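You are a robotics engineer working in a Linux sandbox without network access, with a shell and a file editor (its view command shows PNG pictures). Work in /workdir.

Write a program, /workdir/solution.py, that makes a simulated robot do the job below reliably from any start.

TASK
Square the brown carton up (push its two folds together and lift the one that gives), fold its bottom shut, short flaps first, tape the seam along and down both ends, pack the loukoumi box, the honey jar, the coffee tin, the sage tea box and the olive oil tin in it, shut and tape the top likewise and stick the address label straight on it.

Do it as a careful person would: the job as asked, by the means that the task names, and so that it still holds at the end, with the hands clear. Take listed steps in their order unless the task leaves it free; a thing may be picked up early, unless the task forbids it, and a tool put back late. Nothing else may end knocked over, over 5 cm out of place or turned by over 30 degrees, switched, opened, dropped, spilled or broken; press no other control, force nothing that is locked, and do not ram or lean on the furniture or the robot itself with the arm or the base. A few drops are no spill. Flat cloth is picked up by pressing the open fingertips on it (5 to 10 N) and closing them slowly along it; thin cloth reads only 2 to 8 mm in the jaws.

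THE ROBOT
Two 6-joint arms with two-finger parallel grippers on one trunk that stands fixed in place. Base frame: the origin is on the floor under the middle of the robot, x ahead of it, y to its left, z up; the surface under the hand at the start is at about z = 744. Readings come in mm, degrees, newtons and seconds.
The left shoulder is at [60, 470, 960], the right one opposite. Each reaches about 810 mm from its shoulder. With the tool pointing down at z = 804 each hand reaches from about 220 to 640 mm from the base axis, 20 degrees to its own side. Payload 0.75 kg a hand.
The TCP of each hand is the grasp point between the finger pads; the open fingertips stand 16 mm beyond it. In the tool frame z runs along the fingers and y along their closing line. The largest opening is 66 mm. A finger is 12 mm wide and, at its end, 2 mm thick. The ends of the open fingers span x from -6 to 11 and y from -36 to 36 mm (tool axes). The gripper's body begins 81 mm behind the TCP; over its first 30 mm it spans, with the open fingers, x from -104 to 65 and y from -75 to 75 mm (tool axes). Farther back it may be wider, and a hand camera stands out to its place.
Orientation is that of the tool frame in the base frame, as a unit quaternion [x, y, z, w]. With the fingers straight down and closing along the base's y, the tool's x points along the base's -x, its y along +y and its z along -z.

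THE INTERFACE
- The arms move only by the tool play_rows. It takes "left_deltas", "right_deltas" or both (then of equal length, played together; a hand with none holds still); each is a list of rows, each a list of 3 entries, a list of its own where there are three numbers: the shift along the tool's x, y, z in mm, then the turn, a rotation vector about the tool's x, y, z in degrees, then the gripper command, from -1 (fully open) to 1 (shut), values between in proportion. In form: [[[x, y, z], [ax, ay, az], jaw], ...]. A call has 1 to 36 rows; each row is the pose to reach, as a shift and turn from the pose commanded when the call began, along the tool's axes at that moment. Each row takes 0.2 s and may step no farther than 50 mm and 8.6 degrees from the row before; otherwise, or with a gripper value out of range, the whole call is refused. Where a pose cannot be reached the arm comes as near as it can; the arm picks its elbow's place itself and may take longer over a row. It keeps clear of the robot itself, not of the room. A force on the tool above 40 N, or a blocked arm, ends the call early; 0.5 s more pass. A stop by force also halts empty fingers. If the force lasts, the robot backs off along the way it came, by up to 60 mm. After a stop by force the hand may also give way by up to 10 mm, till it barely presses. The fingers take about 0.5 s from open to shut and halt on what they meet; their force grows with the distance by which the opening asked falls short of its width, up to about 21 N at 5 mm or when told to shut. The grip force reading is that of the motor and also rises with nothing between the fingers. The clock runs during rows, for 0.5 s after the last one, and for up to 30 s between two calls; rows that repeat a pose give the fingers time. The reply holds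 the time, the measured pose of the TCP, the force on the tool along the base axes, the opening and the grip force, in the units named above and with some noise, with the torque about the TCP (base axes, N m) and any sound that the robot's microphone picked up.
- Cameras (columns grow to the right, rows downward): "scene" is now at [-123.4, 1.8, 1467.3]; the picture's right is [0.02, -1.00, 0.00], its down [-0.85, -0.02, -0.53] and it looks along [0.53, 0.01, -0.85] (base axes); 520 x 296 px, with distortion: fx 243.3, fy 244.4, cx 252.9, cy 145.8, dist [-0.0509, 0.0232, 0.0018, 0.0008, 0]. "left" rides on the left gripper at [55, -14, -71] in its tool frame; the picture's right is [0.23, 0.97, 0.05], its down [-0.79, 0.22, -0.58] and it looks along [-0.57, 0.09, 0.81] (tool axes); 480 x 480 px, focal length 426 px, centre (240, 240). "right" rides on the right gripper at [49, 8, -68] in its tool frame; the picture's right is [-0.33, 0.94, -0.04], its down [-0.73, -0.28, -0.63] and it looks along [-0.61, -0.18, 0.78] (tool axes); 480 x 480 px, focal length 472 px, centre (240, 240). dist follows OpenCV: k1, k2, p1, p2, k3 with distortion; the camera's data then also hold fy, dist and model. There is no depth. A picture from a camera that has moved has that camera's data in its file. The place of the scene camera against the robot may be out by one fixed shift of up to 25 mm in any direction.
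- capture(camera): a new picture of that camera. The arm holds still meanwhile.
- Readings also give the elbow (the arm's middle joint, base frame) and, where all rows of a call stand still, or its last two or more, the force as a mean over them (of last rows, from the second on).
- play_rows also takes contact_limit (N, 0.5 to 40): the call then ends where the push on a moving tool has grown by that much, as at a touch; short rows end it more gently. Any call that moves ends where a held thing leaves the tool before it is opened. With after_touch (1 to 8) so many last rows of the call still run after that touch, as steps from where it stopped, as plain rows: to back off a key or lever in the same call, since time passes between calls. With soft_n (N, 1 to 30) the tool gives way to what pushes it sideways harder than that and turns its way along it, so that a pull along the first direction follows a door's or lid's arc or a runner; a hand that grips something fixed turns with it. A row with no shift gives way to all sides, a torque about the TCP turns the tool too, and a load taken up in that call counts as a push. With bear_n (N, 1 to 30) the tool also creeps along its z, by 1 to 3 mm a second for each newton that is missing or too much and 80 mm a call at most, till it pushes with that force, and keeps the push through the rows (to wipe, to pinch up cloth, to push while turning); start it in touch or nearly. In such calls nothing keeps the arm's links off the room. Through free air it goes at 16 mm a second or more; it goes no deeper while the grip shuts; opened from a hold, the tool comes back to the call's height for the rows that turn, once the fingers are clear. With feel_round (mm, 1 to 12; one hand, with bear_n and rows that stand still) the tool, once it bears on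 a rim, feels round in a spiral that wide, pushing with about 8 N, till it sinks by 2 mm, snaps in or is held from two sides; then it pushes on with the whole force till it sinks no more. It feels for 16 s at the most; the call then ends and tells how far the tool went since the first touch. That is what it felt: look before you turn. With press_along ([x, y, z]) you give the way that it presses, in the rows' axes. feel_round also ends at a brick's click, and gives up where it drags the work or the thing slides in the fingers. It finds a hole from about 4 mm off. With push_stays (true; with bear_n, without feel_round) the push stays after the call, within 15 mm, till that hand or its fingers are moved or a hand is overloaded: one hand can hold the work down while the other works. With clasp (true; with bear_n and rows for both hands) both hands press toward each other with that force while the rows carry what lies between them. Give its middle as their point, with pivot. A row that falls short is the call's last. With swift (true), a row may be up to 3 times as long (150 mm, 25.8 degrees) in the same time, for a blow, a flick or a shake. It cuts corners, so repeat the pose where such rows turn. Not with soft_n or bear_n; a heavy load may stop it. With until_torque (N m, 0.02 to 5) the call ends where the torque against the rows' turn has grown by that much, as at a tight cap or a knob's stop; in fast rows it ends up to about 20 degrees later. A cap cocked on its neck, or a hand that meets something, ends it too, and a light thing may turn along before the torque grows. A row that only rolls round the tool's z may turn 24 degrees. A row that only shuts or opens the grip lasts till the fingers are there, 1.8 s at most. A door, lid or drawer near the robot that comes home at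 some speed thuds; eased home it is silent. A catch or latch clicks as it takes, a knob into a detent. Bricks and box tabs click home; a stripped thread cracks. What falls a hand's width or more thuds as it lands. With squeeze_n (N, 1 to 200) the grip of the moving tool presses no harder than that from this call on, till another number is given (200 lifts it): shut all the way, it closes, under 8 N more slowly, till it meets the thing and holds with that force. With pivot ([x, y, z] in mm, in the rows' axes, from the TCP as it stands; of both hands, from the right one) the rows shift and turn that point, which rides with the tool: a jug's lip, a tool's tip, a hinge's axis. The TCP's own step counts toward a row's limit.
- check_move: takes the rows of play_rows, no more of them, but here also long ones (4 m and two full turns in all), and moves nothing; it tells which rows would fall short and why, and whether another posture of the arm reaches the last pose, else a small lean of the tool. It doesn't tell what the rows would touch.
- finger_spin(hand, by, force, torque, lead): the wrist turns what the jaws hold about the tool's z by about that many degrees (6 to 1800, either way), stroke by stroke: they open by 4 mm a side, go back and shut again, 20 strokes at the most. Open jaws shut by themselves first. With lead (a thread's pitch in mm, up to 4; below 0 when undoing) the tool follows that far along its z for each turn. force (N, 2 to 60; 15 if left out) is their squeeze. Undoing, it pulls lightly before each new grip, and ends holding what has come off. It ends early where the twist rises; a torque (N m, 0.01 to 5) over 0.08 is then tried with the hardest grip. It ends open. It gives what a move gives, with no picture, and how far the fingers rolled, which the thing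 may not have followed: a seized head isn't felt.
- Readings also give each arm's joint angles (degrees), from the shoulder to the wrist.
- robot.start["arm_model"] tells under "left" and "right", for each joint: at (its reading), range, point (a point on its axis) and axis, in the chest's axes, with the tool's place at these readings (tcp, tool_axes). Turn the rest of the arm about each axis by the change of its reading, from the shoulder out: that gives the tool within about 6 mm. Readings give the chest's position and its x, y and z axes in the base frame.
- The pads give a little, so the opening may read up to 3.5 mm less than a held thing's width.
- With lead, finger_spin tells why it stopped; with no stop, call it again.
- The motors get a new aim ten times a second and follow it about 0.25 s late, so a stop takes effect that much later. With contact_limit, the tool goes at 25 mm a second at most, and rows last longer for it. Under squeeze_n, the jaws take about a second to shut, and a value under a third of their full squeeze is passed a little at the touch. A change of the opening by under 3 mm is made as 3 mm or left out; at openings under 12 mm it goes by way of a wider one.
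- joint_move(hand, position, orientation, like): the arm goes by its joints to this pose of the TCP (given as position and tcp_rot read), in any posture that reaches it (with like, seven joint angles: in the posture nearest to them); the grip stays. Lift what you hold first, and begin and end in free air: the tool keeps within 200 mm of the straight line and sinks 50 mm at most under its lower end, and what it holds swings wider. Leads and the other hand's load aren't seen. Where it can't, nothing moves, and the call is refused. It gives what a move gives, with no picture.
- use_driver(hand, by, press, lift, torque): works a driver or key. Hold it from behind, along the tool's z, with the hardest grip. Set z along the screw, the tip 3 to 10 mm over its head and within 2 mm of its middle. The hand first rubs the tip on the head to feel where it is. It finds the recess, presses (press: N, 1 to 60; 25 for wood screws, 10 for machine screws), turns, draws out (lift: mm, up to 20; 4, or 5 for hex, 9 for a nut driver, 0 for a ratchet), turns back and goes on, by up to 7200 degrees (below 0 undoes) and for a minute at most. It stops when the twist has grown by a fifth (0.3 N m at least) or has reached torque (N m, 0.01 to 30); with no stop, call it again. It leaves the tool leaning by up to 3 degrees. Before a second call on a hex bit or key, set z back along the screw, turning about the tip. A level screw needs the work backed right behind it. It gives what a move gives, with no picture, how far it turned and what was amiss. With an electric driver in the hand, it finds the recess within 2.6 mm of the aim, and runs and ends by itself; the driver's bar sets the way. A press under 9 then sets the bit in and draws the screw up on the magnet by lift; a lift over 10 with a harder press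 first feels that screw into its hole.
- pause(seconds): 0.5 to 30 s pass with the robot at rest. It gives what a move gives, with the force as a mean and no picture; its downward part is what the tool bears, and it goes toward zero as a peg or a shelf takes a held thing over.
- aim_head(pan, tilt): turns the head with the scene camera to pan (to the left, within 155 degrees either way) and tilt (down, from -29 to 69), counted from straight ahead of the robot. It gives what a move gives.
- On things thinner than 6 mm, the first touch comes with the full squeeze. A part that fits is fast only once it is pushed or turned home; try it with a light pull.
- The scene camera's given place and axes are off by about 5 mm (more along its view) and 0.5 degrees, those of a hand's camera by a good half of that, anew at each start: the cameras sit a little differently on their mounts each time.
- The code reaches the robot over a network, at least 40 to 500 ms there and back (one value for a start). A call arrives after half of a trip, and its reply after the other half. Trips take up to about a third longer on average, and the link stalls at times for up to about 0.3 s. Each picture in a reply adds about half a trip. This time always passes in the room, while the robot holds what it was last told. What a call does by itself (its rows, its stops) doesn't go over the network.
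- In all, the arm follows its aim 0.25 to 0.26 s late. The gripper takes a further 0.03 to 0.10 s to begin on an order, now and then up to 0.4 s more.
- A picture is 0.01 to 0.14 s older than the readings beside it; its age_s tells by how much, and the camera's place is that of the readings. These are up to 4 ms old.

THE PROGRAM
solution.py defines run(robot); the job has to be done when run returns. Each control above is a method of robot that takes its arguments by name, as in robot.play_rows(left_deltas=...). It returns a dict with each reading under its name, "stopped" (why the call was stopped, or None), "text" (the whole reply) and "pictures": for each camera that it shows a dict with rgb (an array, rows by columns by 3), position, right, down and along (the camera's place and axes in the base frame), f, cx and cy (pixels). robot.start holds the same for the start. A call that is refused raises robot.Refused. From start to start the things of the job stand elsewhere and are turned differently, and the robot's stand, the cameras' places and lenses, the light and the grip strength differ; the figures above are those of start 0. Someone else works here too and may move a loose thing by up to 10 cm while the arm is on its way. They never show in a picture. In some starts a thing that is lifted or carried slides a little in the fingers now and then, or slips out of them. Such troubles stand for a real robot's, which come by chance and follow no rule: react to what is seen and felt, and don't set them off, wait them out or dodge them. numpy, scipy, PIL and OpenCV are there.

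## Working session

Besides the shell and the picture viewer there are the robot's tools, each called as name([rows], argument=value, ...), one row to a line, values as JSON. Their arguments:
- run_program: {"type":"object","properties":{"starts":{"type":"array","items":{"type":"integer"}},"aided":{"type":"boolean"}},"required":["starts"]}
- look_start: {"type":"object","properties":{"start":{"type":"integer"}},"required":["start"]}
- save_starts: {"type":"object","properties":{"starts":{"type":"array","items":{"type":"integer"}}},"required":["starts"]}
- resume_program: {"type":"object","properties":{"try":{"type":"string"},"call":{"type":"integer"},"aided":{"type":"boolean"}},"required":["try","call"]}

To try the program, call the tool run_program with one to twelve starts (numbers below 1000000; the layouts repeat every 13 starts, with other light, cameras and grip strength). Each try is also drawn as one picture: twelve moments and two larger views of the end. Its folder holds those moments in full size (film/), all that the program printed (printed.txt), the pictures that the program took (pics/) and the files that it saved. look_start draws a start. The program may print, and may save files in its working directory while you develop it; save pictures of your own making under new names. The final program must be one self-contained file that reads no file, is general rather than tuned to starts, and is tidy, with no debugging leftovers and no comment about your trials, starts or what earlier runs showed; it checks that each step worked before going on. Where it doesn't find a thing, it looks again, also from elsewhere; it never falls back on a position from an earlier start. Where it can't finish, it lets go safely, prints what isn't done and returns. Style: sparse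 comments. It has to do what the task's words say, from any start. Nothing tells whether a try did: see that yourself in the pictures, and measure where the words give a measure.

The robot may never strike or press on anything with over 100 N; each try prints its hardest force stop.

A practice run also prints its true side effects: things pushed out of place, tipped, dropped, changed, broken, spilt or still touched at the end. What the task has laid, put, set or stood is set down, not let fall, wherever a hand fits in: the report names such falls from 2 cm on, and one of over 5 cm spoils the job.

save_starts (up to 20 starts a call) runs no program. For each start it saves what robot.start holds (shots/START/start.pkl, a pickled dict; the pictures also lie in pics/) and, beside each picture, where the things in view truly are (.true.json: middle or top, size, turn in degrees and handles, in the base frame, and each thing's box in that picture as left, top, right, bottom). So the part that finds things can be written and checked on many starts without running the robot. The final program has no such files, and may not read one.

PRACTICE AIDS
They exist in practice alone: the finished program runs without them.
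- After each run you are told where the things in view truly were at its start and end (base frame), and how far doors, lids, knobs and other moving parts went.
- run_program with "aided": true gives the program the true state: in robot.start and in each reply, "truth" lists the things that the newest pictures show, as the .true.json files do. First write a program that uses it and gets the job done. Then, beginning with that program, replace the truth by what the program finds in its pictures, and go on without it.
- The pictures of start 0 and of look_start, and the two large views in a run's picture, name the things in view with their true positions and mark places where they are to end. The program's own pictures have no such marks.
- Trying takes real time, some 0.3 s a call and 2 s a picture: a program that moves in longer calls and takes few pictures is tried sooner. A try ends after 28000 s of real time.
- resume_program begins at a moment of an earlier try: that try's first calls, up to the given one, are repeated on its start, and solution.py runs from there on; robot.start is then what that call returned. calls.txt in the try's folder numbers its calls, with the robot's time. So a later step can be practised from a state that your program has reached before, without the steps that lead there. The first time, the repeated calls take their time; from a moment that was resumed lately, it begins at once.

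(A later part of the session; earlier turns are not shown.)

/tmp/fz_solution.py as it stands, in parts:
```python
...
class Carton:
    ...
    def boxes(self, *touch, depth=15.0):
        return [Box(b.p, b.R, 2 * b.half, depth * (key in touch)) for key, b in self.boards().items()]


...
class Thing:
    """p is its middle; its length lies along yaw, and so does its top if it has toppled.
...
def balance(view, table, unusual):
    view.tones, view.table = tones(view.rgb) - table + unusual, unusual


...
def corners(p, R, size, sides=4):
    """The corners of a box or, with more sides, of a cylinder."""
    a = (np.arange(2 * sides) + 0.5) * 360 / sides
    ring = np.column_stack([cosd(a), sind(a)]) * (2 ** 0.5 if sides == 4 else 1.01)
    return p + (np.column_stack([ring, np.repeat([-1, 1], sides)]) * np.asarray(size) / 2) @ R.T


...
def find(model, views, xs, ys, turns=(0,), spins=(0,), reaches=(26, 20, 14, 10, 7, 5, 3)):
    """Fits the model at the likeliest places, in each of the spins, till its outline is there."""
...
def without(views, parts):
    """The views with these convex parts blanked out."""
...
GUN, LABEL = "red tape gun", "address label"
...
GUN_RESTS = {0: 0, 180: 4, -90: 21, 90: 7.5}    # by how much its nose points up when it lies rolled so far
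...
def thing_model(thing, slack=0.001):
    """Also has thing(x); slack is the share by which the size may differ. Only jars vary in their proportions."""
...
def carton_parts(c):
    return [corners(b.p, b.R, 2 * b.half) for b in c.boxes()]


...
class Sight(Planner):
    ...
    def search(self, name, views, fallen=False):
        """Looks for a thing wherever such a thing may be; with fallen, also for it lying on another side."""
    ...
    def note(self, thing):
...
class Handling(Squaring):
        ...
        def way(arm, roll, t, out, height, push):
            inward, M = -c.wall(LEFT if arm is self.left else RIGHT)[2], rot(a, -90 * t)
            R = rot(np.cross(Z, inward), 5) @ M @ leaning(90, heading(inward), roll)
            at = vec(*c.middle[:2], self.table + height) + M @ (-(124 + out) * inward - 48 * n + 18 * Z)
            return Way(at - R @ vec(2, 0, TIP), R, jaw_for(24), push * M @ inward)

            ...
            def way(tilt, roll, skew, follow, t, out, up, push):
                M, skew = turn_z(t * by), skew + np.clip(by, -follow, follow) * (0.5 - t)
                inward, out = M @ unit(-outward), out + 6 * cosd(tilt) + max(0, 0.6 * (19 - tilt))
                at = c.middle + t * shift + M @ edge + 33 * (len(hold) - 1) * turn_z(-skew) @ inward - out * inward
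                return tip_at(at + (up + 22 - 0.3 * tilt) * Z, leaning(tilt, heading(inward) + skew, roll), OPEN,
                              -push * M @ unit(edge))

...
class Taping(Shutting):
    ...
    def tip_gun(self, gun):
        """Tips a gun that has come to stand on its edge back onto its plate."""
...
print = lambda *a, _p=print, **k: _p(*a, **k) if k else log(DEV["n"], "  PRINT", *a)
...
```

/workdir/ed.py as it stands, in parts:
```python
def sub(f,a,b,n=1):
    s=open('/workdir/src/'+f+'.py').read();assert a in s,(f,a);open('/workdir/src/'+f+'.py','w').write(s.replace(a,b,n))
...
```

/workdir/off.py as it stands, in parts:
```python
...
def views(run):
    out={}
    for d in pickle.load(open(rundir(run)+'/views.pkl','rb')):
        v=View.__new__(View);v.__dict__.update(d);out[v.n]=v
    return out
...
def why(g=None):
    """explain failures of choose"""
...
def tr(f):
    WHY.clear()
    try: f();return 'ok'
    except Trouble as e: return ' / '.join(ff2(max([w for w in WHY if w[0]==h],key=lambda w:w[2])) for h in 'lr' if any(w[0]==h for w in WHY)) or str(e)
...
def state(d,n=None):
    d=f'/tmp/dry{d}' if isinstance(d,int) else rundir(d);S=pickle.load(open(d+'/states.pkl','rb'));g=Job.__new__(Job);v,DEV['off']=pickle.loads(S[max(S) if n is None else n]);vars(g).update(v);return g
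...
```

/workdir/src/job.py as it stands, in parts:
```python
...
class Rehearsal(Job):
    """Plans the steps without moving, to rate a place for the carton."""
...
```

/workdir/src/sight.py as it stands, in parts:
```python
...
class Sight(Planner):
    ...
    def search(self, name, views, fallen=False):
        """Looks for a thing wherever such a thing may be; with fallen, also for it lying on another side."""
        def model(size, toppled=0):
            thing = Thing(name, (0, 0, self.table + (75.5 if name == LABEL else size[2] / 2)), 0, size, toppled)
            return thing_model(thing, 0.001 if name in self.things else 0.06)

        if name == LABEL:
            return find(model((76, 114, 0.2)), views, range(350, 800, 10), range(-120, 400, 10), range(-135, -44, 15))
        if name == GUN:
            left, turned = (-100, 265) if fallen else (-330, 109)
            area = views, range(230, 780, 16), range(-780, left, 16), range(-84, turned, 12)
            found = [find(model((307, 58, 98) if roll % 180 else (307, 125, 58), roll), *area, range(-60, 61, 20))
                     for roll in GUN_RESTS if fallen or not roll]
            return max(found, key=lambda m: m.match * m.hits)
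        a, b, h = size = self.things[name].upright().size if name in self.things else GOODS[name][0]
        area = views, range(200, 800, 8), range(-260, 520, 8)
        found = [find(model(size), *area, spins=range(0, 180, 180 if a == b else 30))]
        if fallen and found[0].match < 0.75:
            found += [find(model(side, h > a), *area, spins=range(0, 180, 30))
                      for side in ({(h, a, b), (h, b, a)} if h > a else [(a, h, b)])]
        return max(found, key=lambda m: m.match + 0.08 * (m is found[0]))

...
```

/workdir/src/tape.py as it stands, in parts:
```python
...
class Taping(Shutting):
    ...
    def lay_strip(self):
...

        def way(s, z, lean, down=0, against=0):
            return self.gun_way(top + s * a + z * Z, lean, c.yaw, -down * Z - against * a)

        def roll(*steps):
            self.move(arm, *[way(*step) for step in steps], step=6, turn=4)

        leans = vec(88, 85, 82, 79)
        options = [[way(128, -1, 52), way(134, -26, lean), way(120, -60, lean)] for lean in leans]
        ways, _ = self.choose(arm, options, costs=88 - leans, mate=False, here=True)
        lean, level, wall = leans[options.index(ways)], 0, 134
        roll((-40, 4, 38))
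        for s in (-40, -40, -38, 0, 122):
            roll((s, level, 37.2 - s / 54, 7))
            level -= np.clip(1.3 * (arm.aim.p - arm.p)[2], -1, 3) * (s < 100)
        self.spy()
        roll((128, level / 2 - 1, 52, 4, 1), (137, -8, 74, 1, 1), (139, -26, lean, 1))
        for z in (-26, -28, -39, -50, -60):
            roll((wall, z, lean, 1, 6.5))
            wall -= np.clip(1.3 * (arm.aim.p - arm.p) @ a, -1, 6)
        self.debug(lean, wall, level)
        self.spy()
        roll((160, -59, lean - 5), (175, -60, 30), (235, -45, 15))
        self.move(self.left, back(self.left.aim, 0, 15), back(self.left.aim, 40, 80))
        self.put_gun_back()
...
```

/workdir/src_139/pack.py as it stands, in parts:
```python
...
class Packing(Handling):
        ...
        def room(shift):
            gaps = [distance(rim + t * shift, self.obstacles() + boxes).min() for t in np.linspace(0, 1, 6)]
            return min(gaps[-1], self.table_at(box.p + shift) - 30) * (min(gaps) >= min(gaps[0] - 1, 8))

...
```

```bash
cd /workdir && cat src/fit.py
```

```text
# ---------------------------------------------------------------- fitting shapes to pictures

# Log red/green, log blue/green and log brightness, counted from a usual table's: means, then spreads.
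PAINTS = {"table": (0, 0, -.1, .045, .05, .3), "brown": (.38, -.55, 0, .075, .14, .5),
          "orange": (.62, -.95, .1, .09, .26, .5), "red": (1.1, -.15, -.2, .24, .2, .6),
          "pink": (.5, -.03, .3, .12, .075, .5), "gold": (.23, -.55, .4, .06, .2, .3),
          "yellow": (.27, -1.3, .3, .08, .2, .5), "green": (-.3, -.5, -.6, .15, .2, .6),
          "white": (.11, -.11, .55, .045, .06, .2), "glare": (.03, -.1, .68, .05, .09, .1),
          "maroon": (.65, -.05, -.9, .16, .11, .3), "steel": (.13, -.11, .2, .035, .075, .22)}


def tones(rgb):
    r, g, b = np.moveaxis(np.log(cv2.GaussianBlur(rgb.astype(np.float32), (0, 0), 0.6) + 25), 2, 0)
    return np.dstack([r - g, b - g, np.maximum(np.maximum(r, g), b)])


def table_tint(views, places):
    """The table's tones, and by how much they are unusual beside those of white things."""
    every = [tones(v.rgb) * v.free[..., None] for v in views]
    seen = np.vstack([pick(t, v.project(places)) for t, v in zip(every, views)])
    seen = seen[seen[:, 2] > 4.3]
    cool = seen[:, 1] - seen[:, 0]
    table = np.median(seen[cool > np.percentile(cool, 80) - 0.12], 0)
    seen = np.vstack([t[v.rgb.max(2) < 250] for t, v in zip(every, views)])
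    pale = seen[(np.abs(seen[:, :2] - (0.03, -0.06)) < 0.15).all(1)] - table
    white = pale[(pale[:, 2] > 0.1) & (pale[:, 0] - pale[:, 1] > 0.12)]
    unusual = vec(0.15, -0.18, 0) - np.median(white, 0) if len(white) > 500 else np.zeros(3)
    return table, np.float32(unusual * (0.7, 0.6, 0))


def balance(view, table, unusual):
    view.tones, view.table = tones(view.rgb) - table + unusual, unusual


def painted(view, paints):
    """For each pixel, how likely it has one of these paints."""
    def unlike(paint):
        mean, spread = np.float32(PAINTS[paint]).reshape(2, 3)
        off = view.tones - mean - (paint == "table") * view.table
        lost = cut * np.maximum(np.minimum(-off[..., 0], 0.35 - off[..., 2]), 0)
        return (((off + lost[..., None] * np.float32([1, 0, 1])) / spread) ** 2).sum(2)

    if paints not in view.maps:
        cut = view.rgb[..., 0] > 249    # over-exposed red is truly brighter
        rival = 10 if "table" in paints else np.minimum(unlike("table"), 10)
        view.maps[paints] = 0.5 + 0.5 * np.tanh((rival - np.min([unlike(p) for p in paints], 0)) / 4)
        view.maps[paints][(view.rgb.min(2) > 249) & ("glare" in paints)] = 1
    return view.maps[paints]


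def pick(image, pixels):
    """The image's values at an array of pixels; zero outside."""
    flat = np.clip(pixels, -9, 9999).reshape(-1, 1, 2).astype(np.float32)
    parts = [cv2.remap(image.astype(np.float32, copy=False), flat[k:k + 30000], None, cv2.INTER_LINEAR)
             for k in range(0, len(flat), 30000)]
    return np.concatenate(parts).reshape(*pixels.shape[:-1], *image.shape[2:])


def corners(p, R, size, sides=4):
    """The corners of a box or, with more sides, of a cylinder."""
    a = (np.arange(2 * sides) + 0.5) * 360 / sides
    ring = np.column_stack([cosd(a), sind(a)]) * (2 ** 0.5 if sides == 4 else 1.01)
    return p + (np.column_stack([ring, np.repeat([-1, 1], sides)]) * np.asarray(size) / 2) @ R.T


class Model:
    """shape(x) gives the corners of convex parts; x is expected within spread of its first value."""

    covered = False    # whether the last part is unpainted and in front of the others

    def __init__(self, shape, x, spread, *paints):
        self.shape, self.paints, self.spread = shape, paints, vec(*spread)
        self.x, self.mean = vec(*x), vec(*x)
        self.hits = self.tries = 0

    @property
    def match(self):
        return self.hits / (self.tries + 3)

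    def points(self, x):
        return np.vstack(self.shape(x))


def outline(view, parts, covered=False):
    """Places on the outline, as weights of the corners, and their outward normals."""
    mask, first, spans, pixels = np.zeros(view.free.shape, np.uint8), 0, [], view.project(np.vstack(parts))
    for part in parts:
        u = pixels[first:first + len(part)]
        if ((part - view.p) @ view.R[:, 2]).min() > 25:
            cover = covered and part is parts[-1]
            hull = cv2.convexHull(u.astype(np.float32), clockwise=cover, returnPoints=False)[:, 0]
            cv2.fillConvexPoly(mask, u[hull].round().astype(np.int32), 1 - cover)
            ends = np.r_[0, np.cumsum(np.linalg.norm(u[np.roll(hull, -1)] - u[hull], axis=1))]
            at = np.interp(np.arange(1, ends[-1], 6 if view.hand else 1.5), ends, np.arange(len(ends)))
            k = at.astype(int)
            spans += zip(first + hull[k], first + np.roll(hull, -1)[k], at - k)
        first += len(part)
    if not spans:
        return np.zeros((0, first)), np.zeros((0, 2))
    i, j, t = map(np.array, zip(*spans))
    way = pixels[j] - pixels[i]
    at, normal = pixels[i] + t[:, None] * way, way[:, ::-1] * [1, -1] / np.linalg.norm(way, axis=1, keepdims=True)
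    outside, inside = pick(mask, at + 2 * normal), pick(mask, at - 2 * normal)
    ok = (outside < 0.2) & (inside >= 0.8 * covered) & (pick(view.free, at) > 0.99)
    every = np.eye(first)
    return every[i[ok]] * (1 - t[ok, None]) + every[j[ok]] * t[ok, None], normal[ok]


def edges(view, model, reach):
    """Where the paint ends, within reach (mm) of the outline: corner weights, normals, pixels, places tried."""
    parts = model.shape(model.x)
    weights, normal = outline(view, parts, model.covered)
    if not len(normal):
        return weights, normal, normal, 0
    points = np.vstack(parts)
    at = weights @ view.project(points)
    n = int(np.clip(reach * view.focal[0] / norm(points.mean(0) - view.p), 2, 60)) + 4
    steps, rows = np.arange(-n, n + 1.0), np.arange(len(at))
    line = at[:, None] + steps[:, None] * normal[:, None]
    paint, free = pick(painted(view, model.paints), line), pick(view.free, line)
    drop = cv2.filter2D(paint, -1, np.float32([[1, 1, 1, 0, -1, -1, -1]]) / 3) * cv2.erode(free, np.ones((1, 7)))
    run = np.cumsum((paint - 0.35) * free, 1)
    beyond = (np.maximum.accumulate(run[:, ::-1], 1)[:, ::-1] - run) / n
    best = 4 + (drop * (1 - 0.4 * (steps / n) ** 2) - 2 * beyond)[:, 4:-4].argmax(1)
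    near = pick(view.rgb, line[rows[:, None], best[:, None] + np.arange(-4, 5)])
    slope = np.maximum(np.einsum("nkc,nc->nk", near[:, :-2] - near[:, 2:], near[:, 1] - near[:, -2]), 0)
    peak = 1 + slope[:, 1:-1].argmax(1)
    a, b, c = (slope[rows, peak + k] for k in (-1, 0, 1))
    offset = steps[best] + peak - 3 + np.clip((c - a) / np.maximum(4 * b - 2 * a - 2 * c, 1), -1, 1)
    ok = (drop - beyond)[rows, best] > 0.42
    return weights[ok], normal[ok], (at + offset[:, None] * normal)[ok], len(at)


def fit(models, views, reaches=(14, 10, 7, 5, 3, 3), cameras=None):
    """Fits the models' outlines; cameras, if given, is refined along with them."""
    sizes = np.cumsum([0] + [len(m.x) for m in models])
    own = sizes[-1]
    for reach in reaches:
        H = np.diag(np.r_[np.concatenate([m.spread ** -2 for m in models]), np.zeros(len(cameras.x) if cameras else 0)])
        g = np.r_[np.concatenate([(m.x - m.mean) / m.spread ** 2 for m in models]), np.zeros(len(H) - own)]
        if cameras:
            H[own:, own:], g[own:] = cameras.sure, cameras.sure @ (cameras.x - cameras.mean)
        nudged = [cameras.nudged(v) if cameras else ([], []) for v in views]
        for m, first in zip(models, sizes):
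            points = m.points(m.x)
            moved = np.array([m.points(m.x + 0.01 * e) for e in np.eye(len(m.x))])
            m.hits = m.tries = 0
            for v, (columns, others) in zip(views, nudged):
                weights, normal, seen, tries = edges(v, m, reach)
                u = v.project(points)
                r = ((weights @ u - seen) * normal).sum(1)
                rates = np.array([*v.project(moved.reshape(-1, 3)).reshape(len(m.x), -1, 2),
                                  *[o.project(points) for o in others]]) - u
                J = 100 * ((weights @ rates) * normal).sum(2)
                zoom = v.focal[0] / np.linalg.norm(weights @ points - v.p, axis=1)
                trust = (0.5 if v.hand else 2) / (1 if cameras else 1 + zoom ** 3)
                w = trust / (1 + (r / (0.5 + 0.25 * reach * zoom)) ** 2)
                k = np.r_[first:first + len(m.x), own + np.array(columns, int)]
                H[np.ix_(k, k)] += (J * w) @ J.T
                g[k] += (J * w) @ r
                m.hits, m.tries = m.hits + (np.abs(r) < 0.7 + 1.5 * zoom).sum(), m.tries + tries
        step = -np.linalg.solve(H, g)
        for m, first in zip(models, sizes):
            m.x = m.x + step[first:first + len(m.x)]
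        if cameras:
            cameras.x = cameras.x + step[own:]
            cameras.place(views)


def likely_places(model, views, xs, ys, turns):
    """Values of x, which begins with place and yaw, at which the model has more of its paint than around."""
    shifts, shares = grid(xs, ys), []
    for turn in turns:
        parts = model.shape(model.x + turn * (np.arange(len(model.x)) == 2))
        inner = np.vstack([p.mean(0) + k * (p[::1 + len(p) // 9] - p.mean(0)) for p in parts
                           for k in ((0.7,) if np.ptp(p, axis=0).max() < 350 else (0.3, 0.6, 0.8, 0.93))])
        places = (np.column_stack([shifts, np.zeros(len(shifts))])[:, None] + inner).reshape(-1, 3)
        yes, count = 0, 0.5 * len(inner)
        for v in views:
            u = v.project(places).reshape(len(shifts), -1, 2)
            yes = yes + pick(v.free * painted(v, model.paints), u).sum(1) * (1 if v.hand else 2)
            count = count + pick(0.3 + 0.7 * v.free, u).sum(1) * (1 if v.hand else 2)
        shares.append(yes / count)
    share = np.max(shares, 0).reshape(len(xs), -1).astype(np.float32)
    span = int(1.5 * np.ptp(inner[:, :2], axis=0).max() / (xs[1] - xs[0])) | 1
    merit = (share - 0.7 * cv2.morphologyEx(share, cv2.MORPH_OPEN, np.ones((span, span)))).ravel()
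    while merit.max() > 0.05:
        k = merit.argmax()
        merit[np.linalg.norm(shifts - shifts[k], axis=1) < 35] = 0
        yield model.x + np.r_[shifts[k], turns[np.argmax(shares, 0)[k]], np.zeros(len(model.x) - 3)]


def find(model, views, xs, ys, turns=(0,), spins=(0,), reaches=(26, 20, 14, 10, 7, 5, 3)):
    """Fits the model at the likeliest places, in each of the spins, till its outline is there."""
    best = copy(model)
    for _, x in zip(range(8), likely_places(model, views, xs, ys, turns)):
        for spin in spins:
            m = copy(model)
            m.x = m.mean = x + spin * (np.arange(len(x)) == 2)
            fit([m], views, reaches)
            best = max(best, m, key=lambda k: k.match - 0.002 * norm((k.x - k.mean) / k.spread) ** 2)
        if best.match > 0.55:
            break
    return best


def without(views, parts):
    """The views with these convex parts blanked out."""
    views = [copy(v) for v in views]
    for v in views:
        mask = np.zeros(v.free.shape, np.uint8)
        for part in parts:
            if ((part - v.p) @ v.R[:, 2]).min() > 10:
                cv2.fillConvexPoly(mask, cv2.convexHull(v.project(part).round().astype(np.int32)), 1)
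        v.free = v.free & (cv2.dilate(mask, np.ones((3, 3))) == 0)
    return views


def filled(view, model):
    """The share of the model's shape that has its paint."""
    inside = view.free & ~without([view], model.shape(model.x))[0].free
    return painted(view, model.paints)[inside].sum() / (inside.sum() + 1)


class Cameras:
    """Both arms' trims, then the scene camera's shift and turn."""

    def __init__(self, trims, covariance):
        self.x = self.mean = np.r_[trims.ravel(), np.zeros(6)]
        self.sure = np.diag(np.r_[np.tile(SPREAD, 2), [15.0] * 3, [0.5] * 3] ** -2)
        self.sure[:-6, :-6] = 0.7 * self.sure[:-6, :-6] + 0.3 * np.linalg.inv(covariance)

    def columns(self, hand):
        n = len(SPREAD)
        return np.arange(*{"left": (0, n), "right": (n, 2 * n), None: (2 * n, 2 * n + 6)}[hand])

    def place(self, views):
        for v in views:
            v.place(self.x[self.columns(v.hand)])

    def nudged(self, view):
        k = self.columns(view.hand)
        return k, [copy(view).place(self.x[k] + 0.01 * e) for e in np.eye(len(k))]


# Usual size and paints.
GOODS = {"loukoumi box": ((100, 52, 33), "pink"),
         "honey jar": ((53, 53, 64), "gold", "orange"),
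         "coffee tin": ((55, 55, 72), "red", "maroon", "steel", "white", "glare"),
         "sage tea box": ((62, 42, 70), "yellow"),
         "olive oil tin": ((52, 34, 72), "green")}
GUN, LABEL = "red tape gun", "address label"
THINGS = (GUN, LABEL, *GOODS)
# In the gun's own axes: toward the nose, toward the roll's side and up, from the table under its middle.
HANDLE, ROLLER, NOSE = vec(-92, -16.5, 29), vec(138, -52, 29), vec(151, -52, 0)
GUN_PLATE = vec(*[(*at, z) for at in ((-37, -35), (-37, 22), (62, 20), (147, -47), (142, -60)) for z in (0, 4)])
GUN_TAPE = vec(*[(*at, z) for at in ((80, -5), (147, -57)) for z in (5, 53)])
GUN_BLOCKS = [((35, 5), (112, 120, 58)), ((115, -40), (80, 55, 58)), ((-88, -16.5), (134, 26, 34))]
GUN_BALLS = [(138, -52, 15, 14), (138, -52, 43, 14), (35, 8.5, 29, 56), (95, -30, 29, 30), (-40, -16.5, 29, 18)]
GUN_RESTS = {0: 0, 180: 4, -90: 21, 90: 7.5}    # by how much its nose points up when it lies rolled so far
USUAL_HANG = (-5, 2, 4, 0)
FRINGE = 1.7    # by which things are larger than their paint


def gun_parts(p, R):
    return [corners(p + R @ vec(35, 8.5, 29), R, (108, 108, 48), 24),
            corners(p + R @ vec(-90, -16.5, 29), R, (125, 20, 27))]


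def gun_axes(gun):
    return turn_z(gun.yaw) @ turn_y(-GUN_RESTS[gun.toppled]) @ rot(X, gun.toppled)


def hanging(across, along, swing, droop=0):
    """The gun's origin and axes in those of the tool that holds it."""
    R = expm(vec(droop, swing, 0)) @ np.column_stack([Z, Y, -X])
    return vec(across, 0, along) - R @ HANDLE, R


def thing_model(thing, slack=0.001):
    """Also has thing(x); slack is the share by which the size may differ. Only jars vary in their proportions."""
    def moved(x):
        size = x[[3, 3 if thing.round else 4, 5]] * (1 + x[6] / 100)
        if thing.name not in GOODS:
            return thing.at((*x[:2], thing.p[2] + x[5] - thing.size[2]), x[2])
        return Thing(thing.name, (*x[:2], thing.p[2] + (size - thing.size)[2] / 2), 0 if thing.round else x[2], size,
                     thing.toppled)

    def shape(x):
        t = moved(x)
        if t.name == GUN:
            R = gun_axes(t)
            p = t.p - 29 * R[:, 2]
            return gun_parts(p, R) + [p + part @ R.T for part in (GUN_PLATE, GUN_TAPE) if t.toppled]
        if t.toppled and t.name in CYLINDERS:
            return [corners(t.p, turn_z(t.yaw) @ turn_y(90), t.size[::-1] - FRINGE, 20)]
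        return [corners(t.p, turn_z(t.yaw), t.size - FRINGE * (t.name in GOODS), 20 if t.round else 4)]

    spread = slack * np.r_[[6 if thing.name in GOODS and "jar" not in thing.name else 60] * 3, 100]
    paints = {GUN: ("orange", "red"), LABEL: ("white", "glare")}.get(thing.name) or GOODS[thing.name][1:]
    if thing.name == GUN and thing.toppled:
        paints += ("white", "glare")
    model = Model(shape, [*thing.p[:2], thing.yaw, *thing.size, 0], [30, 30, 30, *spread], *paints)
    model.thing = moved
    return model


def leaflet_model(table):
    def shape(x):
        R = turn_z(x[2]) @ turn_y(29)
        return [corners(vec(*x[:2], table) + 151 * R[:, 2], R, (2, 420, 302))]

    return Model(shape, [0, 0, 0], [40, 40, 20], "white")


def carton_parts(c):
    return [corners(b.p, b.R, 2 * b.half) for b in c.boxes()]


def carton_model(c, opening, flaps=(0.1,) * 4, height=0.02):
    """Also has carton(x); opening and flaps are how far these may differ from c."""
    def carton(x):
        k = c.but({(wall, HEAD): x[5 + wall] for wall in range(4)}, x[4])
        return k.moved(k.middle + x[[0, 1, 3]], turn_z(x[2]))

    model = Model(lambda x: carton_parts(carton(x)), [0, 0, 0, 0, c.opening, *c.head],
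                  [30, 30, 15, height, opening, *flaps], "brown")
    model.carton = carton
    return model
```

```bash
cd /workdir && ls runs | head -40; for s in 222 224 228 58 59 60; do echo $s; grep -hE " G |roller s" runs/145_start$s/log.txt | sed -E 's/ spy ([0-9]+).*roller/ spy \1/' | cut -c1-70 | paste - - - - - | cut -c1-260; done; grep -n "def see_gun" -A14 src/dev.py; grep -n "def spy" -A16 src/dev.py
```

```text
002_start1
003_start0
004_start0
005_start0
006_start0
006_start1
007_start0
008_start0
009_start0
010_start0
011_start0
012_start0
013_start0
014_start0
015_start1
016_start1
017_start1
018_start1
019_start1
020_start1
021_start0
022_start0
023_start0
024_start0
025_start0
026_start0
027_start0
028_start0
029_start0
030_start0
031_start0
032_start0
033_start0
034_start0
035_start0
036_start0
037_start0
038_start0
039_start0
040_start0
222
   G 168 6 -36 240 0.69/166 0.50/173 true 10 -35 235	   G 176 17 -36 232 0.42/184 0.53/163 true 9 -36 234	   spy 183 s 103 z -0 o 4 lean 39 F -4 2 15 | 0 1 -2	   spy 191 s 136 z -83 o 1 lean 82 F -3 3 17 | -4 -2 0	   G 197 8 -36 239 0.85/133 0.71/146 true 7 -3
   G 249 10 -36 236 0.65/165 0.48/182 true 19 -35 231	   G 257 28 -36 239 0.59/160 0.59/164 true 18 -36 242	   spy 264 s 114 z 0 o 5 lean 37 F 5 -5 14 | -6 2 -4	   spy 272 s 137 z -84 o 3 lean 82 F 3 -2 13 | -6 -1 1	   G 278 15 -36 246 0.69/172 0.55/196 true 1
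   G 518 16 -36 235 0.63/164 0.48/165 true 21 -35 230	   G 526 24 -36 229 0.54/180 0.51/179 true 20 -37 229	   spy 533 s 108 z -0 o 1 lean 38 F 2 -3 16 | -4 2 -3	   spy 541 s 137 z -79 o -3 lean 82 F 2 -2 16 | -4 0 2	   G 547 17 -36 234 0.80/145 0.73/144 true 
   G 600 15 -36 236 0.68/164 0.46/183 true 20 -34 231	   G 608 25 -36 229 0.50/176 0.43/154 true 21 -36 230	   spy 615 s 106 z 0 o 0 lean 39 F -1 3 16 | -2 2 -3	   spy 623 s 136 z -78 o 2 lean 82 F -1 4 17 | -3 -2 3	   G 629 14 -36 235 0.80/144 0.70/149 true 1
224
   G 163 47 -36 230 0.75/168 0.77/176 true 39 -34 233	   G 172 37 -36 234 0.73/199 0.72/198 true 40 -33 236	   spy 179 s 116 z 1 o -1 lean 36 F 0 -2 14 | -8 4 -5	   spy 187 s 132 z -66 o -3 lean 87 F 0 1 14 | -3 -4 1	   G 193 41 -36 231 0.66/180 0.67/171 true 
   G 244 22 -36 233 0.65/181 0.23/179 true 11 -34 236	   G 252 19 -36 241 0.70/206 0.68/207 true 19 -34 244	   spy 259 s 114 z 0 o -1 lean 36 F 0 -1 15 | -6 3 -5	   spy 267 s 133 z -69 o -0 lean 87 F 1 0 14 | -5 -2 1	   G 273 25 -36 239 0.60/171 0.63/170 true 
   G 509 21 -36 230 0.68/175 0.29/181 true 10 -34 232	   G 517 11 -36 232 0.68/179 0.23/157 true 13 -33 235	   spy 524 s 113 z 1 o -4 lean 36 F 4 -3 15 | 7 2 2	   spy 532 s 136 z -61 o -6 lean 87 F 3 -4 15 | -5 -2 2	   G 538 21 -36 230 0.54/176 0.22/186 true 1
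   G 588 31 -36 233 0.70/183 0.70/189 true 22 -34 234	   G 596 19 -36 236 0.69/185 0.68/187 true 20 -33 238	   spy 603 s 108 z 0 o -5 lean 37 F 1 2 18 | 7 1 3	   spy 611 s 136 z -82 o -9 lean 82 F 0 3 19 | -5 -4 2	   G 617 29 -36 235 0.63/168 0.63/170 true 20 
228
   G 160 6 -36 230 0.60/163 0.21/185 true 3 -37 233	   G 169 8 -36 227 0.63/170 0.15/195 true 2 -36 232	   spy 176 s 106 z 1 o 6 lean 38 F -3 3 14 | -6 4 -4	   spy 184 s 132 z -59 o 5 lean 88 F -3 3 15 | -5 0 2	   G 190 8 -36 229 0.68/148 0.21/179 true 0 -37 2
   G 241 5 -36 230 0.62/162 0.25/183 true 4 -36 233	   G 250 7 -36 226 0.69/163 0.17/190 true 3 -36 232	   spy 257 s 109 z 0 o 4 lean 38 F 4 -5 14 | -4 4 -3	   spy 265 s 133 z -62 o 2 lean 88 F -6 7 14 | -5 -1 1	   G 271 4 -36 230 0.65/155 0.31/193 true 1 -36 
   G 504 6 -36 231 0.65/162 0.27/190 true 6 -37 234	   G 512 10 -36 227 0.66/161 0.20/166 true 3 -35 232	   spy 519 s 112 z -0 o 4 lean 37 F 5 -6 12 | -7 3 -2	   spy 527 s 136 z -65 o 3 lean 86 F 4 -4 15 | -6 -1 2	   G 533 14 -36 235 0.54/161 0.23/182 true 10 
   G 593 7 -36 230 0.68/152 0.27/187 true 3 -37 233	   G 601 6 -36 226 0.63/154 0.18/170 true 4 -35 233	   spy 608 s 109 z 0 o -1 lean 37 F -5 7 14 | -6 2 -2	   spy 616 s 129 z -6 o 5 lean 98 F -6 7 15 | -5 -3 16	   G 622 5 -36 230 0.65/152 0.56/145 true 0 -36
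   G 661 38 -36 235 0.48/131 0.23/181 true 21 -38 237	   G 669 26 -36 232 0.58/164 0.50/162 true 20 -36 236	   spy 676 s 114 z -0 o -5 lean 37 F 1 2 18 | -7 2 -5	   spy 684 s 137 z -62 o -16 lean 87 F 1 3 18 | -4 -1 2	   G 690 36 -36 233 0.51/130 0.42/130 true
58
   G 161 -13 -36 232 0.78/161 0.77/162 true -15 -36 233	   G 169 -9 -36 229 0.70/191 0.28/196 true -14 -35 231	   spy 176 s 106 z 0 o -0 lean 38 F 0 2 16 | 4 1 3	   spy 184 s 136 z -61 o 2 lean 88 F -2 2 17 | -5 -2 0	   G 190 -12 -36 233 0.77/165 0.77/161 true
   G 240 -10 -36 233 0.81/162 0.80/158 true -12 -36 234	   G 248 -7 -36 231 0.69/195 0.27/189 true -10 -36 233	   spy 255 s 107 z 1 o -2 lean 38 F 1 -2 16 | 2 2 1	   spy 263 s 136 z -63 o 0 lean 87 F 1 0 18 | -5 -3 1	   G 269 -11 -36 233 0.83/160 0.81/161 true
   G 486 -13 -36 232 0.76/165 0.78/160 true -15 -36 233	   G 494 -14 -36 228 0.69/185 0.68/181 true -11 -36 231	   spy 501 s 111 z 1 o 2 lean 37 F -6 6 17 | -8 2 -1	   spy 509 s 136 z -63 o 3 lean 87 F -5 6 16 | -6 -2 2	   G 515 -16 -36 232 0.81/159 0.80/160 t
   G 572 -12 -36 232 0.80/161 0.82/162 true -16 -35 233	   G 580 -12 -36 230 0.64/180 0.11/163 true -14 -35 232	   spy 587 s 107 z -0 o -2 lean 37 F -3 4 18 | 6 1 3	   spy 595 s 137 z -63 o 0 lean 87 F -2 3 18 | -4 -3 2	   G 601 -10 -36 232 0.84/159 0.82/159 t
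59
   G 160 33 -36 230 0.70/159 0.66/163 true 25 -36 234	   G 169 27 -36 230 0.69/197 0.77/194 true 24 -35 234	   spy 176 s 101 z 0 o 2 lean 41 F 1 -1 13 | -5 4 -4	   spy 184 s 136 z -83 o -2 lean 82 F 1 -1 12 | -4 0 2	   G 190 30 -36 231 0.76/158 0.66/164 true 2
   G 240 33 -36 230 0.74/166 0.67/165 true 28 -36 233	   G 249 27 -36 229 0.78/194 0.82/193 true 27 -35 232	   spy 256 s 107 z -0 o 2 lean 38 F -5 5 13 | -5 4 -4	   spy 264 s 136 z -80 o -1 lean 82 F -3 4 13 | -1 -4 0	   G 270 29 -36 230 0.77/161 0.69/159 true
   G 493 32 -36 230 0.77/166 0.62/168 true 28 -36 234	   G 501 27 -36 229 0.84/182 0.82/178 true 24 -35 233	   spy 508 s 112 z 0 o 4 lean 37 F 5 -6 11 | -7 3 -3	   spy 516 s 137 z -82 o 2 lean 82 F 4 -5 12 | -6 0 3	   G 522 32 -36 231 0.78/158 0.63/162 true 24
   G 581 34 -36 230 0.74/168 0.69/169 true 29 -36 233	   G 589 29 -36 229 0.78/178 0.73/179 true 26 -35 233	   spy 596 s 108 z 0 o -2 lean 38 F 2 0 15 | -4 2 -4	   spy 604 s 136 z -80 o -3 lean 82 F 1 1 17 | -5 -2 2	   G 610 31 -36 231 0.77/158 0.71/162 true 2
60
   G 163 23 -36 232 0.81/177 0.74/178 true 16 -36 233	   G 171 18 -36 230 0.82/200 0.80/202 true 16 -36 234	   spy 178 s 112 z 1 o -1 lean 37 F 5 -7 17 | -6 2 -4	   spy 186 s 136 z -66 o -1 lean 86 F 6 -6 17 | -4 0 2	   G 192 18 -36 233 0.79/187 0.79/189 true 
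   G 242 21 -36 230 0.82/182 0.72/179 true 17 -36 231	   G 250 15 -36 229 0.82/204 0.82/202 true 16 -35 232	   spy 257 s 111 z 1 o 1 lean 38 F 2 -1 14 | -6 2 -3	   spy 265 s 134 z -64 o -4 lean 87 F 1 -1 15 | -4 -2 2	   G 271 17 -36 232 0.69/198 0.73/193 true 
   G 487 16 -36 230 0.77/189 0.75/195 true 13 -35 231	   G 495 12 -36 228 0.77/205 0.77/200 true 12 -36 231	   spy 502 s 111 z 1 o -4 lean 37 F 2 -4 13 | -6 3 -1	   spy 510 s 135 z -66 o -2 lean 85 F 2 -3 14 | -4 -1 2	   G 516 16 -36 231 0.69/191 0.77/189 true
   G 569 13 -36 232 0.68/193 0.69/193 true 11 -36 232	   G 577 10 -36 230 0.79/198 0.80/200 true 9 -35 233	   spy 584 s 110 z 0 o -2 lean 38 F -4 4 14 | -2 2 -2	   spy 592 s 137 z -74 o -6 lean 84 F -4 6 15 | -5 -2 1	   G 598 15 -36 232 0.70/190 0.74/184 true 
100:def spy(g):
101-    if DRY or not TRUTH or not SPY: return
102-    g.look(); k = true_carton(g.carton); s = tell(k); t = fresh().get(GUN)
103-    if g.gun and k and t:
104-        cc, h = mine(t['centre']), mine(t['handles'][0]); a, n = k.R[:, 0], k.R[:, 2]
105-        r = rot(n, -18.3) @ unit(cc - h) * 236.5 + h - k.middle - 64.5 * Z; u = rot(n, -10) @ unit(cc - h)
106-        s += ' roller s %.0f z %.0f o %.0f lean %.0f' % (r @ a, r[2], r @ n, np.degrees(np.arctan2(-u @ a, -u[2])))
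107-    elif k: s += " tips " + " | ".join(ff((a.tip - k.middle) @ k.R) for a in g.arms)
108-    log("   spy", DEV["n"], s, "F", ff(g.left.force), "|", ff(g.right.force))
109-def inside(g, *a):
110-    if not DRY and TRUTH: g.look()
111-    c = true_carton(g.carton) or g.carton
112-    log("   in", *[f"{k[:3]}({ff(((mine(t['centre']) - c.middle) @ c.R)[[0, 2]])}) y{wrap(t['yaw'] - c.yaw, 180):.0f} t{t['tilt']:.0f} z{t['foot_top_z'][0] - g.table:.0f}" for k, t in fresh().items() if k in GOODS and norm(t["centre"] - c.middle) < 150])
113-Job.spy, SPY, Job.debug = spy, True, lambda g, *a: real(g) and log("   dbg", *[x if isinstance(x, str) else ff(x) for x in a])
114-if DRY:
115-    expect = lambda h, w: h or w.startswith(("missed", "the ")) or (_ for _ in ()).throw(Trouble(w))
116-    for k in ("see_carton", "see_thing", "see_gun", "confirm", "check_carton", "check_thing"): setattr(Sight, k, getattr(Rehearsal, k))
```

```bash
cd /workdir && sed -n '70,140p' off.py; cat > t1.py <<'E'
from off import *
g=state('145:228',706)
V=views('145:228')
vs=[V[n] for n in (707,709,711)]
for v in vs:
    v.maps={}
    if not hasattr(v,'tones'): balance(v,*g.tints[v.hand])
print(g.room['leaflet'][0].p, g.table)
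g.room.pop(GUN,None)
for use in (vs[:1],vs):
    u=without(use,carton_parts(g.carton))
    for roll in GUN_RESTS:
        size=(307, 58, 98) if roll % 180 else (307, 125, 58)
        t=Thing(GUN,(0,0,g.table+size[2]/2),0,size,roll)
        for x0 in (230,166):
            m=find(thing_model(t),u,range(x0,780,16),range(-780,-100,16),range(-84,265,12),range(-60,61,20))
            print(len(use),roll,x0,m.x[:3],round(m.match,2),m.hits)
E
python3 t1.py
```

```text
                        d=np.where(l>b.touch,distance(c,[b])-r,999);worst.append((round(d.min()),i,str(n),int(d.argmin())))
                    d=np.where(l>30,c[:,2]-r-s.table,999);worst.append((round(d.min()),i,'table',int(d.argmin())))
                best=max(best or min(worst),min(worst))
            WHY.append((arm.name[0],best[2][:4],best[0],best[1],best[3]));raise
    Planner.choose=new
DEV={}
_d=open('/workdir/src/dev.py').read()
exec(_d[_d.index('def ff('):_d.index('_call, _look')]+_d[_d.index('NAMES ='):_d.index('_fit = fit')])

def tr(f):
    WHY.clear()
    try: f();return 'ok'
    except Trouble as e: return ' / '.join(ff2(max([w for w in WHY if w[0]==h],key=lambda w:w[2])) for h in 'lr' if any(w[0]==h for w in WHY)) or str(e)
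def ff2(w): return ' '.join(map(str,w))
def state(d,n=None):
    d=f'/tmp/dry{d}' if isinstance(d,int) else rundir(d);S=pickle.load(open(d+'/states.pkl','rb'));g=Job.__new__(Job);v,DEV['off']=pickle.loads(S[max(S) if n is None else n]);vars(g).update(v);return g
def seen(run,n=10**6):
    S=[s for s in pickle.load(open(rundir(run)+'/seen.pkl','rb')) if s[1]<n][-1]
    g=Job.__new__(Job);d,DEV['off']=pickle.loads(S[2]);vars(g).update(d);return g
Job.debug=Job.spy=lambda *a:None
[ 766.4 -392.7  846.5] 743.5551667781939Traceback (most recent call last):
  File "/workdir/t1.py", line 16, in <module>
    m=find(thing_model(t),u,range(x0,780,16),range(-780,-100,16),range(-84,265,12),range(-60,61,20))
  File "<string>", line 198, in find
  File "<string>", line 183, in likely_places
  File "<string>", line 47, in painted
  File "<string>", line 41, in unlike
TypeError: unsupported operand type(s) for -: 'NoneType' and 'float'
```

```bash
cd /workdir && sed -i 's/    if not hasattr(v,.tones.): balance/    balance/' t1.py && python3 t1.py; grep -n "tape gun" runs/145_start228/printed.txt | tail -3
```

```text
[ 766.4 -392.7  846.5] 743.5551667781939
1 0 230 [ 268.1 -639.3   24.6] 0.5 51
1 0 166 [ 268.1 -639.3   24.6] 0.5 51
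1 180 230 [ 325.2 -632.4  161.2] 0.51 59
1 180 166 [ 325.2 -632.4  161.2] 0.51 59
1 -90 230 [ 251.7 -610.7   29.7] 0.64 83
1 -90 166 [ 737.3 -198.9  176.4] 0.55 36
1 90 230 [ 738.4 -602.   154.2] 0.32 27
1 90 166 [ 738.4 -602.   154.2] 0.32 27
3 0 230 [ 268.3 -630.     8.3] 0.23 76
3 0 166 [ 268.3 -630.     8.3] 0.23 76
3 180 230 [ 805.4 -621.    -4.8] 0.22 20
3 180 166 [ 805.4 -621.    -4.8] 0.22 20
3 -90 230 [ 737.3 -198.9  176.4] 0.55 36
3 -90 166 [ 737.3 -198.9  176.4] 0.55 36
3 90 230 [ 738.7 -602.1  154.3] 0.3 30
3 90 166 [ 738.7 -602.1  154.3] 0.3 30
```

```bash
cd /workdir && python3 - <<'E'
from ed import *
sub('sight','''            left, turned = (-100, 265) if fallen else (-330, 109)
            area = views, range(230, 780, 16), range(-780, left, 16), range(-84, turned, 12)
''','''            area = views, range(230, 780, 16), range(-780, -330, 16), range(-84, 109, 12)
            if fallen:
                rest = without(views, box_parts(self.room["leaflet"]))
                area = rest, range(182, 780, 16), range(-780, -100, 16), range(-84, 265, 12)
''')
sub('fit','''def carton_parts(c):
    return [corners(b.p, b.R, 2 * b.half) for b in c.boxes()]
''','''def box_parts(boxes):
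    return [corners(b.p, b.R, 2 * b.half) for b in boxes]


def carton_parts(c):
    return box_parts(c.boxes())
''')
sub('tape','(137, -8, 74, 1, 1), (139, -26, lean, 1))','(141, -6, 74, 1, 1), (145, -24, lean, 1))')
sub('tape','way(134, -26, lean), way(120','way(140, -24, lean), way(120')
E
cat > t1.py <<'E'
from off import *
g=state('145:228',706)
V=views('145:228')
vs=[V[n] for n in (707,709,711)]
for v in vs:
    v.maps={}
    balance(v,*g.tints[v.hand])
g.room.pop(GUN,None)
for use in (vs[:1],vs):
    m=g.search(GUN,without(use,carton_parts(g.carton)),True);t=m.thing(m.x)
    print(len(use),t.toppled,m.x[:3],round(m.match,2),m.hits)
u=without(vs[:1],box_parts(g.room['leaflet']))[0]
im=u.rgb[:,:,::-1].copy();im[~u.free]//=2
cv2.imwrite('v/a.png',cv2.resize(im,None,fx=2,fy=2))
why()
r=Rehearsal(g,g.carton);r.note(t)
print(tr(lambda:r.tip_gun(t)))
E
python3 t1.py; cat e2.py; cat src/plan.py | sed -n '95,244p'
```

```text
1 -90 [ 251.7 -610.7   29.7] 0.64 83
3 -90 [ 250.  -611.3   27.7] 0.53 252
the tape gun still stands on its edge
def drops(g,ks):
    a=g.right
    for k in ks:
        g.attempt(g.take_gun)
        W=g.gun_path(g.gun_home,*g.gun_hold)
        g.move(a,*W[6:k+1],step=12,turn=3)
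        g.jaws(a,jaw_for(30),5);a.load=0
        g.let_go();g.look();log('DROP',k,fresh().get(GUN))
        g.attempt(g.take_gun)
        g.put_gun_back();log('BACK',fresh().get(GUN))
    return g
def main(robot):
    return drops(restore(robot,'127_start209',159),(8,10,8,8,7))
    def choose(self, arm, options, boxes=(), width=None, costs=0.0, room=15.0, least=2.0, mate=None, here=False):
        """The best of several paths of equal length, and its postures.

        boxes may hold one list for each waypoint; with here, the path goes on from the arm's present posture."""
        expect(options, f"there is no place for the {arm.name} hand")
        p, R = np.array([[w.p for w in o] for o in options]), np.array([[w.R for w in o] for o in options])
        q = postures(arm.name, p - arm.trim[6:9], R)
        run = np.concatenate([np.broadcast_to(arm.aim_q, q[:, :, :1].shape), q], 2)
        steps = np.abs(np.diff(run, axis=2)).max(-1)
        slack, bent, elbow = margin(q - arm.trim[:6]).min(-1), np.abs(q[..., 4]).min(-1), q[..., 2].min(-1)
        score = 0.5 * np.minimum(slack - 10, 0) + 0.3 * np.minimum(bent - 25, 0) + 0.3 * np.minimum(elbow - 50, 0)
        score -= costs + 0.01 * steps.sum(-1) + 0.01 * np.abs(q[..., 3]).max(-1)
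        score -= self.whim * self.random.exponential(size=len(options))
        score[(slack < 2.5) | (bent < 8) | (steps[..., 0 if here else 1:].max(-1, initial=0) > 75)] = -np.inf
        order = np.argsort(-score, axis=None)
        score, q = score.ravel(), q.reshape(-1, *q.shape[2:])
        order, best, nearest = order[np.isfinite(score[order])], (-np.inf, None), -np.inf
        for first in range(0, len(order), 40):
            batch = order[first:first + 40]
            if score[batch[0]] <= best[0]:
                break
            if len(boxes) and isinstance(boxes[0], list):
                mates = [mate and (np.atleast_2d(mate[0])[min(k, len(np.atleast_2d(mate[0])) - 1)], mate[1])
                         for k in range(len(boxes))]
                gap = np.min([self.clearance(arm, q[batch, k], b, width, mates[k]) for k, b in enumerate(boxes)], 0)
            else:
                gap = self.clearance(arm, q[batch], boxes, width, mate).min(-1)
            total = np.where(gap >= least - self.lenience, score[batch] + np.minimum(gap - room, 0), -np.inf)
            nearest = max(nearest, gap.max())
            if total.max() > best[0]:
                best = total.max(), batch[total.argmax()], gap[total.argmax()]
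        if best[1] is None:
            raise Trouble(f"there is no room for the {arm.name} hand ({nearest:.0f} mm)")
        self.rating = best[0], best[2]
        return options[best[1] % len(options)], q[best[1]]

    def route(self, arm, goal, boxes, width):
        """Postures that lead to the goal without a collision."""
        ends = np.array([arm.aim_q, goal])
        gaps = self.clearance(arm, ends, boxes, width)

        def advance(a, b, room):
            """The last free posture on the straight way from a to b."""
            path = np.linspace(a, b, int(np.abs(b - a) @ STRIDE) + 2)
            need = np.minimum(room, (gaps - 2 + room / 20 * np.abs(path[:, None] - ends) @ STRIDE).min(1))
            twist = np.cumsum(np.abs(path[:, 4]) < 10) * abs(path[1, 3] - path[0, 3])
            for k in range(0, len(path), 40):
                bad = (self.clearance(arm, path[k:k + 40], boxes, width) < need[k:k + 40]) | (twist[k:k + 40] > 18)
                if bad.any():
                    return path[max(k + bad.argmax() - 4, 0)]
            return b

        def shortened(path, room):
            path = [path[0], *[q for a, b in zip(path, path[1:]) for q in np.linspace(a, b, 4)[1:]]]
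            kept = [0]
            while kept[-1] < len(path) - 1:
                kept.append(next((k for k in range(len(path) - 1, kept[-1] + 1, -1)
                                  if advance(path[kept[-1]], path[k], room) is path[k]), kept[-1] + 1))
            return [path[k] for k in kept]

        for room, patience in ((25.0, 60), (14.0, 100), (6.0, 2000)):
            if advance(arm.aim_q, goal, room) is goal:
                return list(ends)
            trees = [[ends[0]]], [[ends[1]]]
            for n in range(patience):
                share = np.clip(self.random.random() + 0.25 * self.random.normal(size=6), 0, 1)
                detour = self.random.normal((-6, -18, 0, 0, 0, 0), (15, 15, 18, 25, 30, 25))
                aim = ends[0] + (goal - ends[0]) * share + min(0.4 + n / 30, 1.6) * detour
                aim = np.clip(aim, LIMITS[:, 0] + 8, LIMITS[:, 1] - 8)
                for tree in trees[::1 if n % 2 else -1]:
                    branch = min(tree, key=lambda b: norm((b[-1] - aim) * STRIDE))
                    aim = advance(branch[-1], aim, room)
                    tree.append(branch + [aim])
                if trees[0][-1][-1] is trees[1][-1][-1]:
                    return shortened(shortened(trees[1][-1] + trees[0][-1][-2::-1], room)[::-1], room)
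        raise Trouble(f"there is no free way for the {arm.name} arm")

    def travel(self, arm, goal, boxes=(), jaw=None, pace=1.0):
        """Goes to a posture by the joints, around what is in the way."""
        self.resume(arm)
        jaw = arm.aim.jaw if jaw is None else jaw
        corners = self.route(arm, goal, boxes, max(arm.width, 33 * (1 - jaw)))
        rows = [(arm.aim, arm.aim_q, arm.trail, arm.sent)]
        for a, b in zip(corners, corners[1:]):
            _, _, p, R = chain(arm.name, np.linspace(a, b, 21))
            turn = max(norm(logm(u.T @ v)) for u, v in zip(R, R[1:]))
            shift = np.linalg.norm(np.diff(p, axis=0), axis=1).max()
            n = max(20 * shift / 35, 20 * turn / 5.8, np.abs(b - a).max() / 9)
            for q in np.linspace(a, b, int(n / pace) + 2)[1:]:
                _, _, p, R = chain(arm.name, q)
                way = Way(p + arm.trim[6:9], R, jaw)
                trail = np.clip(rows[-1][2] + (q - rows[-1][1]) / 0.15, -1, 1)
                rows.append((way, q, trail, arm.command(q, way, trail)))
        self.play({arm: rows}, {})
        if np.abs(arm.true_q - goal).max() > 30 or norm(arm.p - arm.aim.p) > 8 or norm(logm(arm.R.T @ arm.aim.R)) > 2.5:
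            self.jump(arm, arm.aim.p, arm.aim.R, goal)
        arm.learn(0.5)

    def approach(self, arm, options, boxes=(), jaw=None, least=2.0, **how):
        """Chooses a path, if need be one that grazes something, and goes to its beginning; gives the rest of it."""
        width = None if jaw is None else 33 * (1 - jaw)
        try:
            ways, q = self.choose(arm, options, boxes, width, least=least, **how)
        except Trouble:
            ways, q = self.choose(arm, options, boxes, width, least=least - self.leeway, **how)
        self.travel(arm, q[0], boxes[0] if len(boxes) and isinstance(boxes[0], list) else boxes, jaw)
        return ways[1:]

    def withdraw(self, arm, boxes):
        """Backs the hand straight out of whatever it is in."""
        paths, aim = [], arm.aim
        for rise, swerve in [(90, 0), *product((66, 45, 20, 0, -9), (0, 30, -30))]:
            out = sind(rise) * Z - cosd(rise) * turn_z(swerve) @ aim.R[:, 2]
            ways, gaps = [], [self.clearance(arm, arm.aim_q, boxes)]
            while gaps[-1] < 25 and len(ways) < 16:
                way = Way(aim.p + 14 * len(gaps) * out, aim.R)
                q = arm.solve(way.p, way.R, arm.aim_q, 2)
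                if q is None:
                    break
                ways.append(way)
                gaps.append(self.clearance(arm, q, boxes))
            paths.append((sum(np.minimum(gaps, 3) - 3) + min(gaps[-1], 25) - abs(swerve) / 3, ways))
        self.move(arm, *max(paths, key=lambda path: path[0])[1], step=10)

    def start_both(self, plans, boxes, jaw):
        """Brings both hands to the beginnings of their paths; gives the rest of these."""
        for arm, (_, q) in plans.items():
            if self.clearance(arm, q[0]) < min(15, self.clearance(arm, q[0], mate=False)) and arm is self.left:
                self.park(self.right, boxes)
            self.travel(arm, q[0], boxes, jaw)
        return {arm: ways[1:] for arm, (ways, _) in plans.items()}

    def park(self, arm, boxes=(), jaw=None):
        home = Way(vec(330, 480 * arm.side, 1040), DOWN)
        if norm(arm.aim.p - home.p) > 1:
            self.approach(arm, [[home]], boxes, jaw)

    def face(self, arm, eye, target, boxes=()):
        """Points the hand's camera at the target from about this place."""
        options, costs = [], []
        inward = unit((shoulder(arm.name) - eye) * [1, 1, 0])
        for shift in (0, 40, 80, 130, 200):
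            for rise in (0, 50, -50):
                at = eye + shift * inward + rise * Z
                for roll in range(0, 360, 20):
                    R = frame(target - at, x=vec(.3, .9, .1)) @ turn_z(roll) @ arm.mount[1].T
                    options.append([Way(at - R @ arm.mount[0], R)])
                    costs.append(0.15 * (shift + abs(rise)))
        self.approach(arm, options, boxes, None if arm.held else OPEN, costs=np.array(costs), room=35, least=15)
        return arm
```

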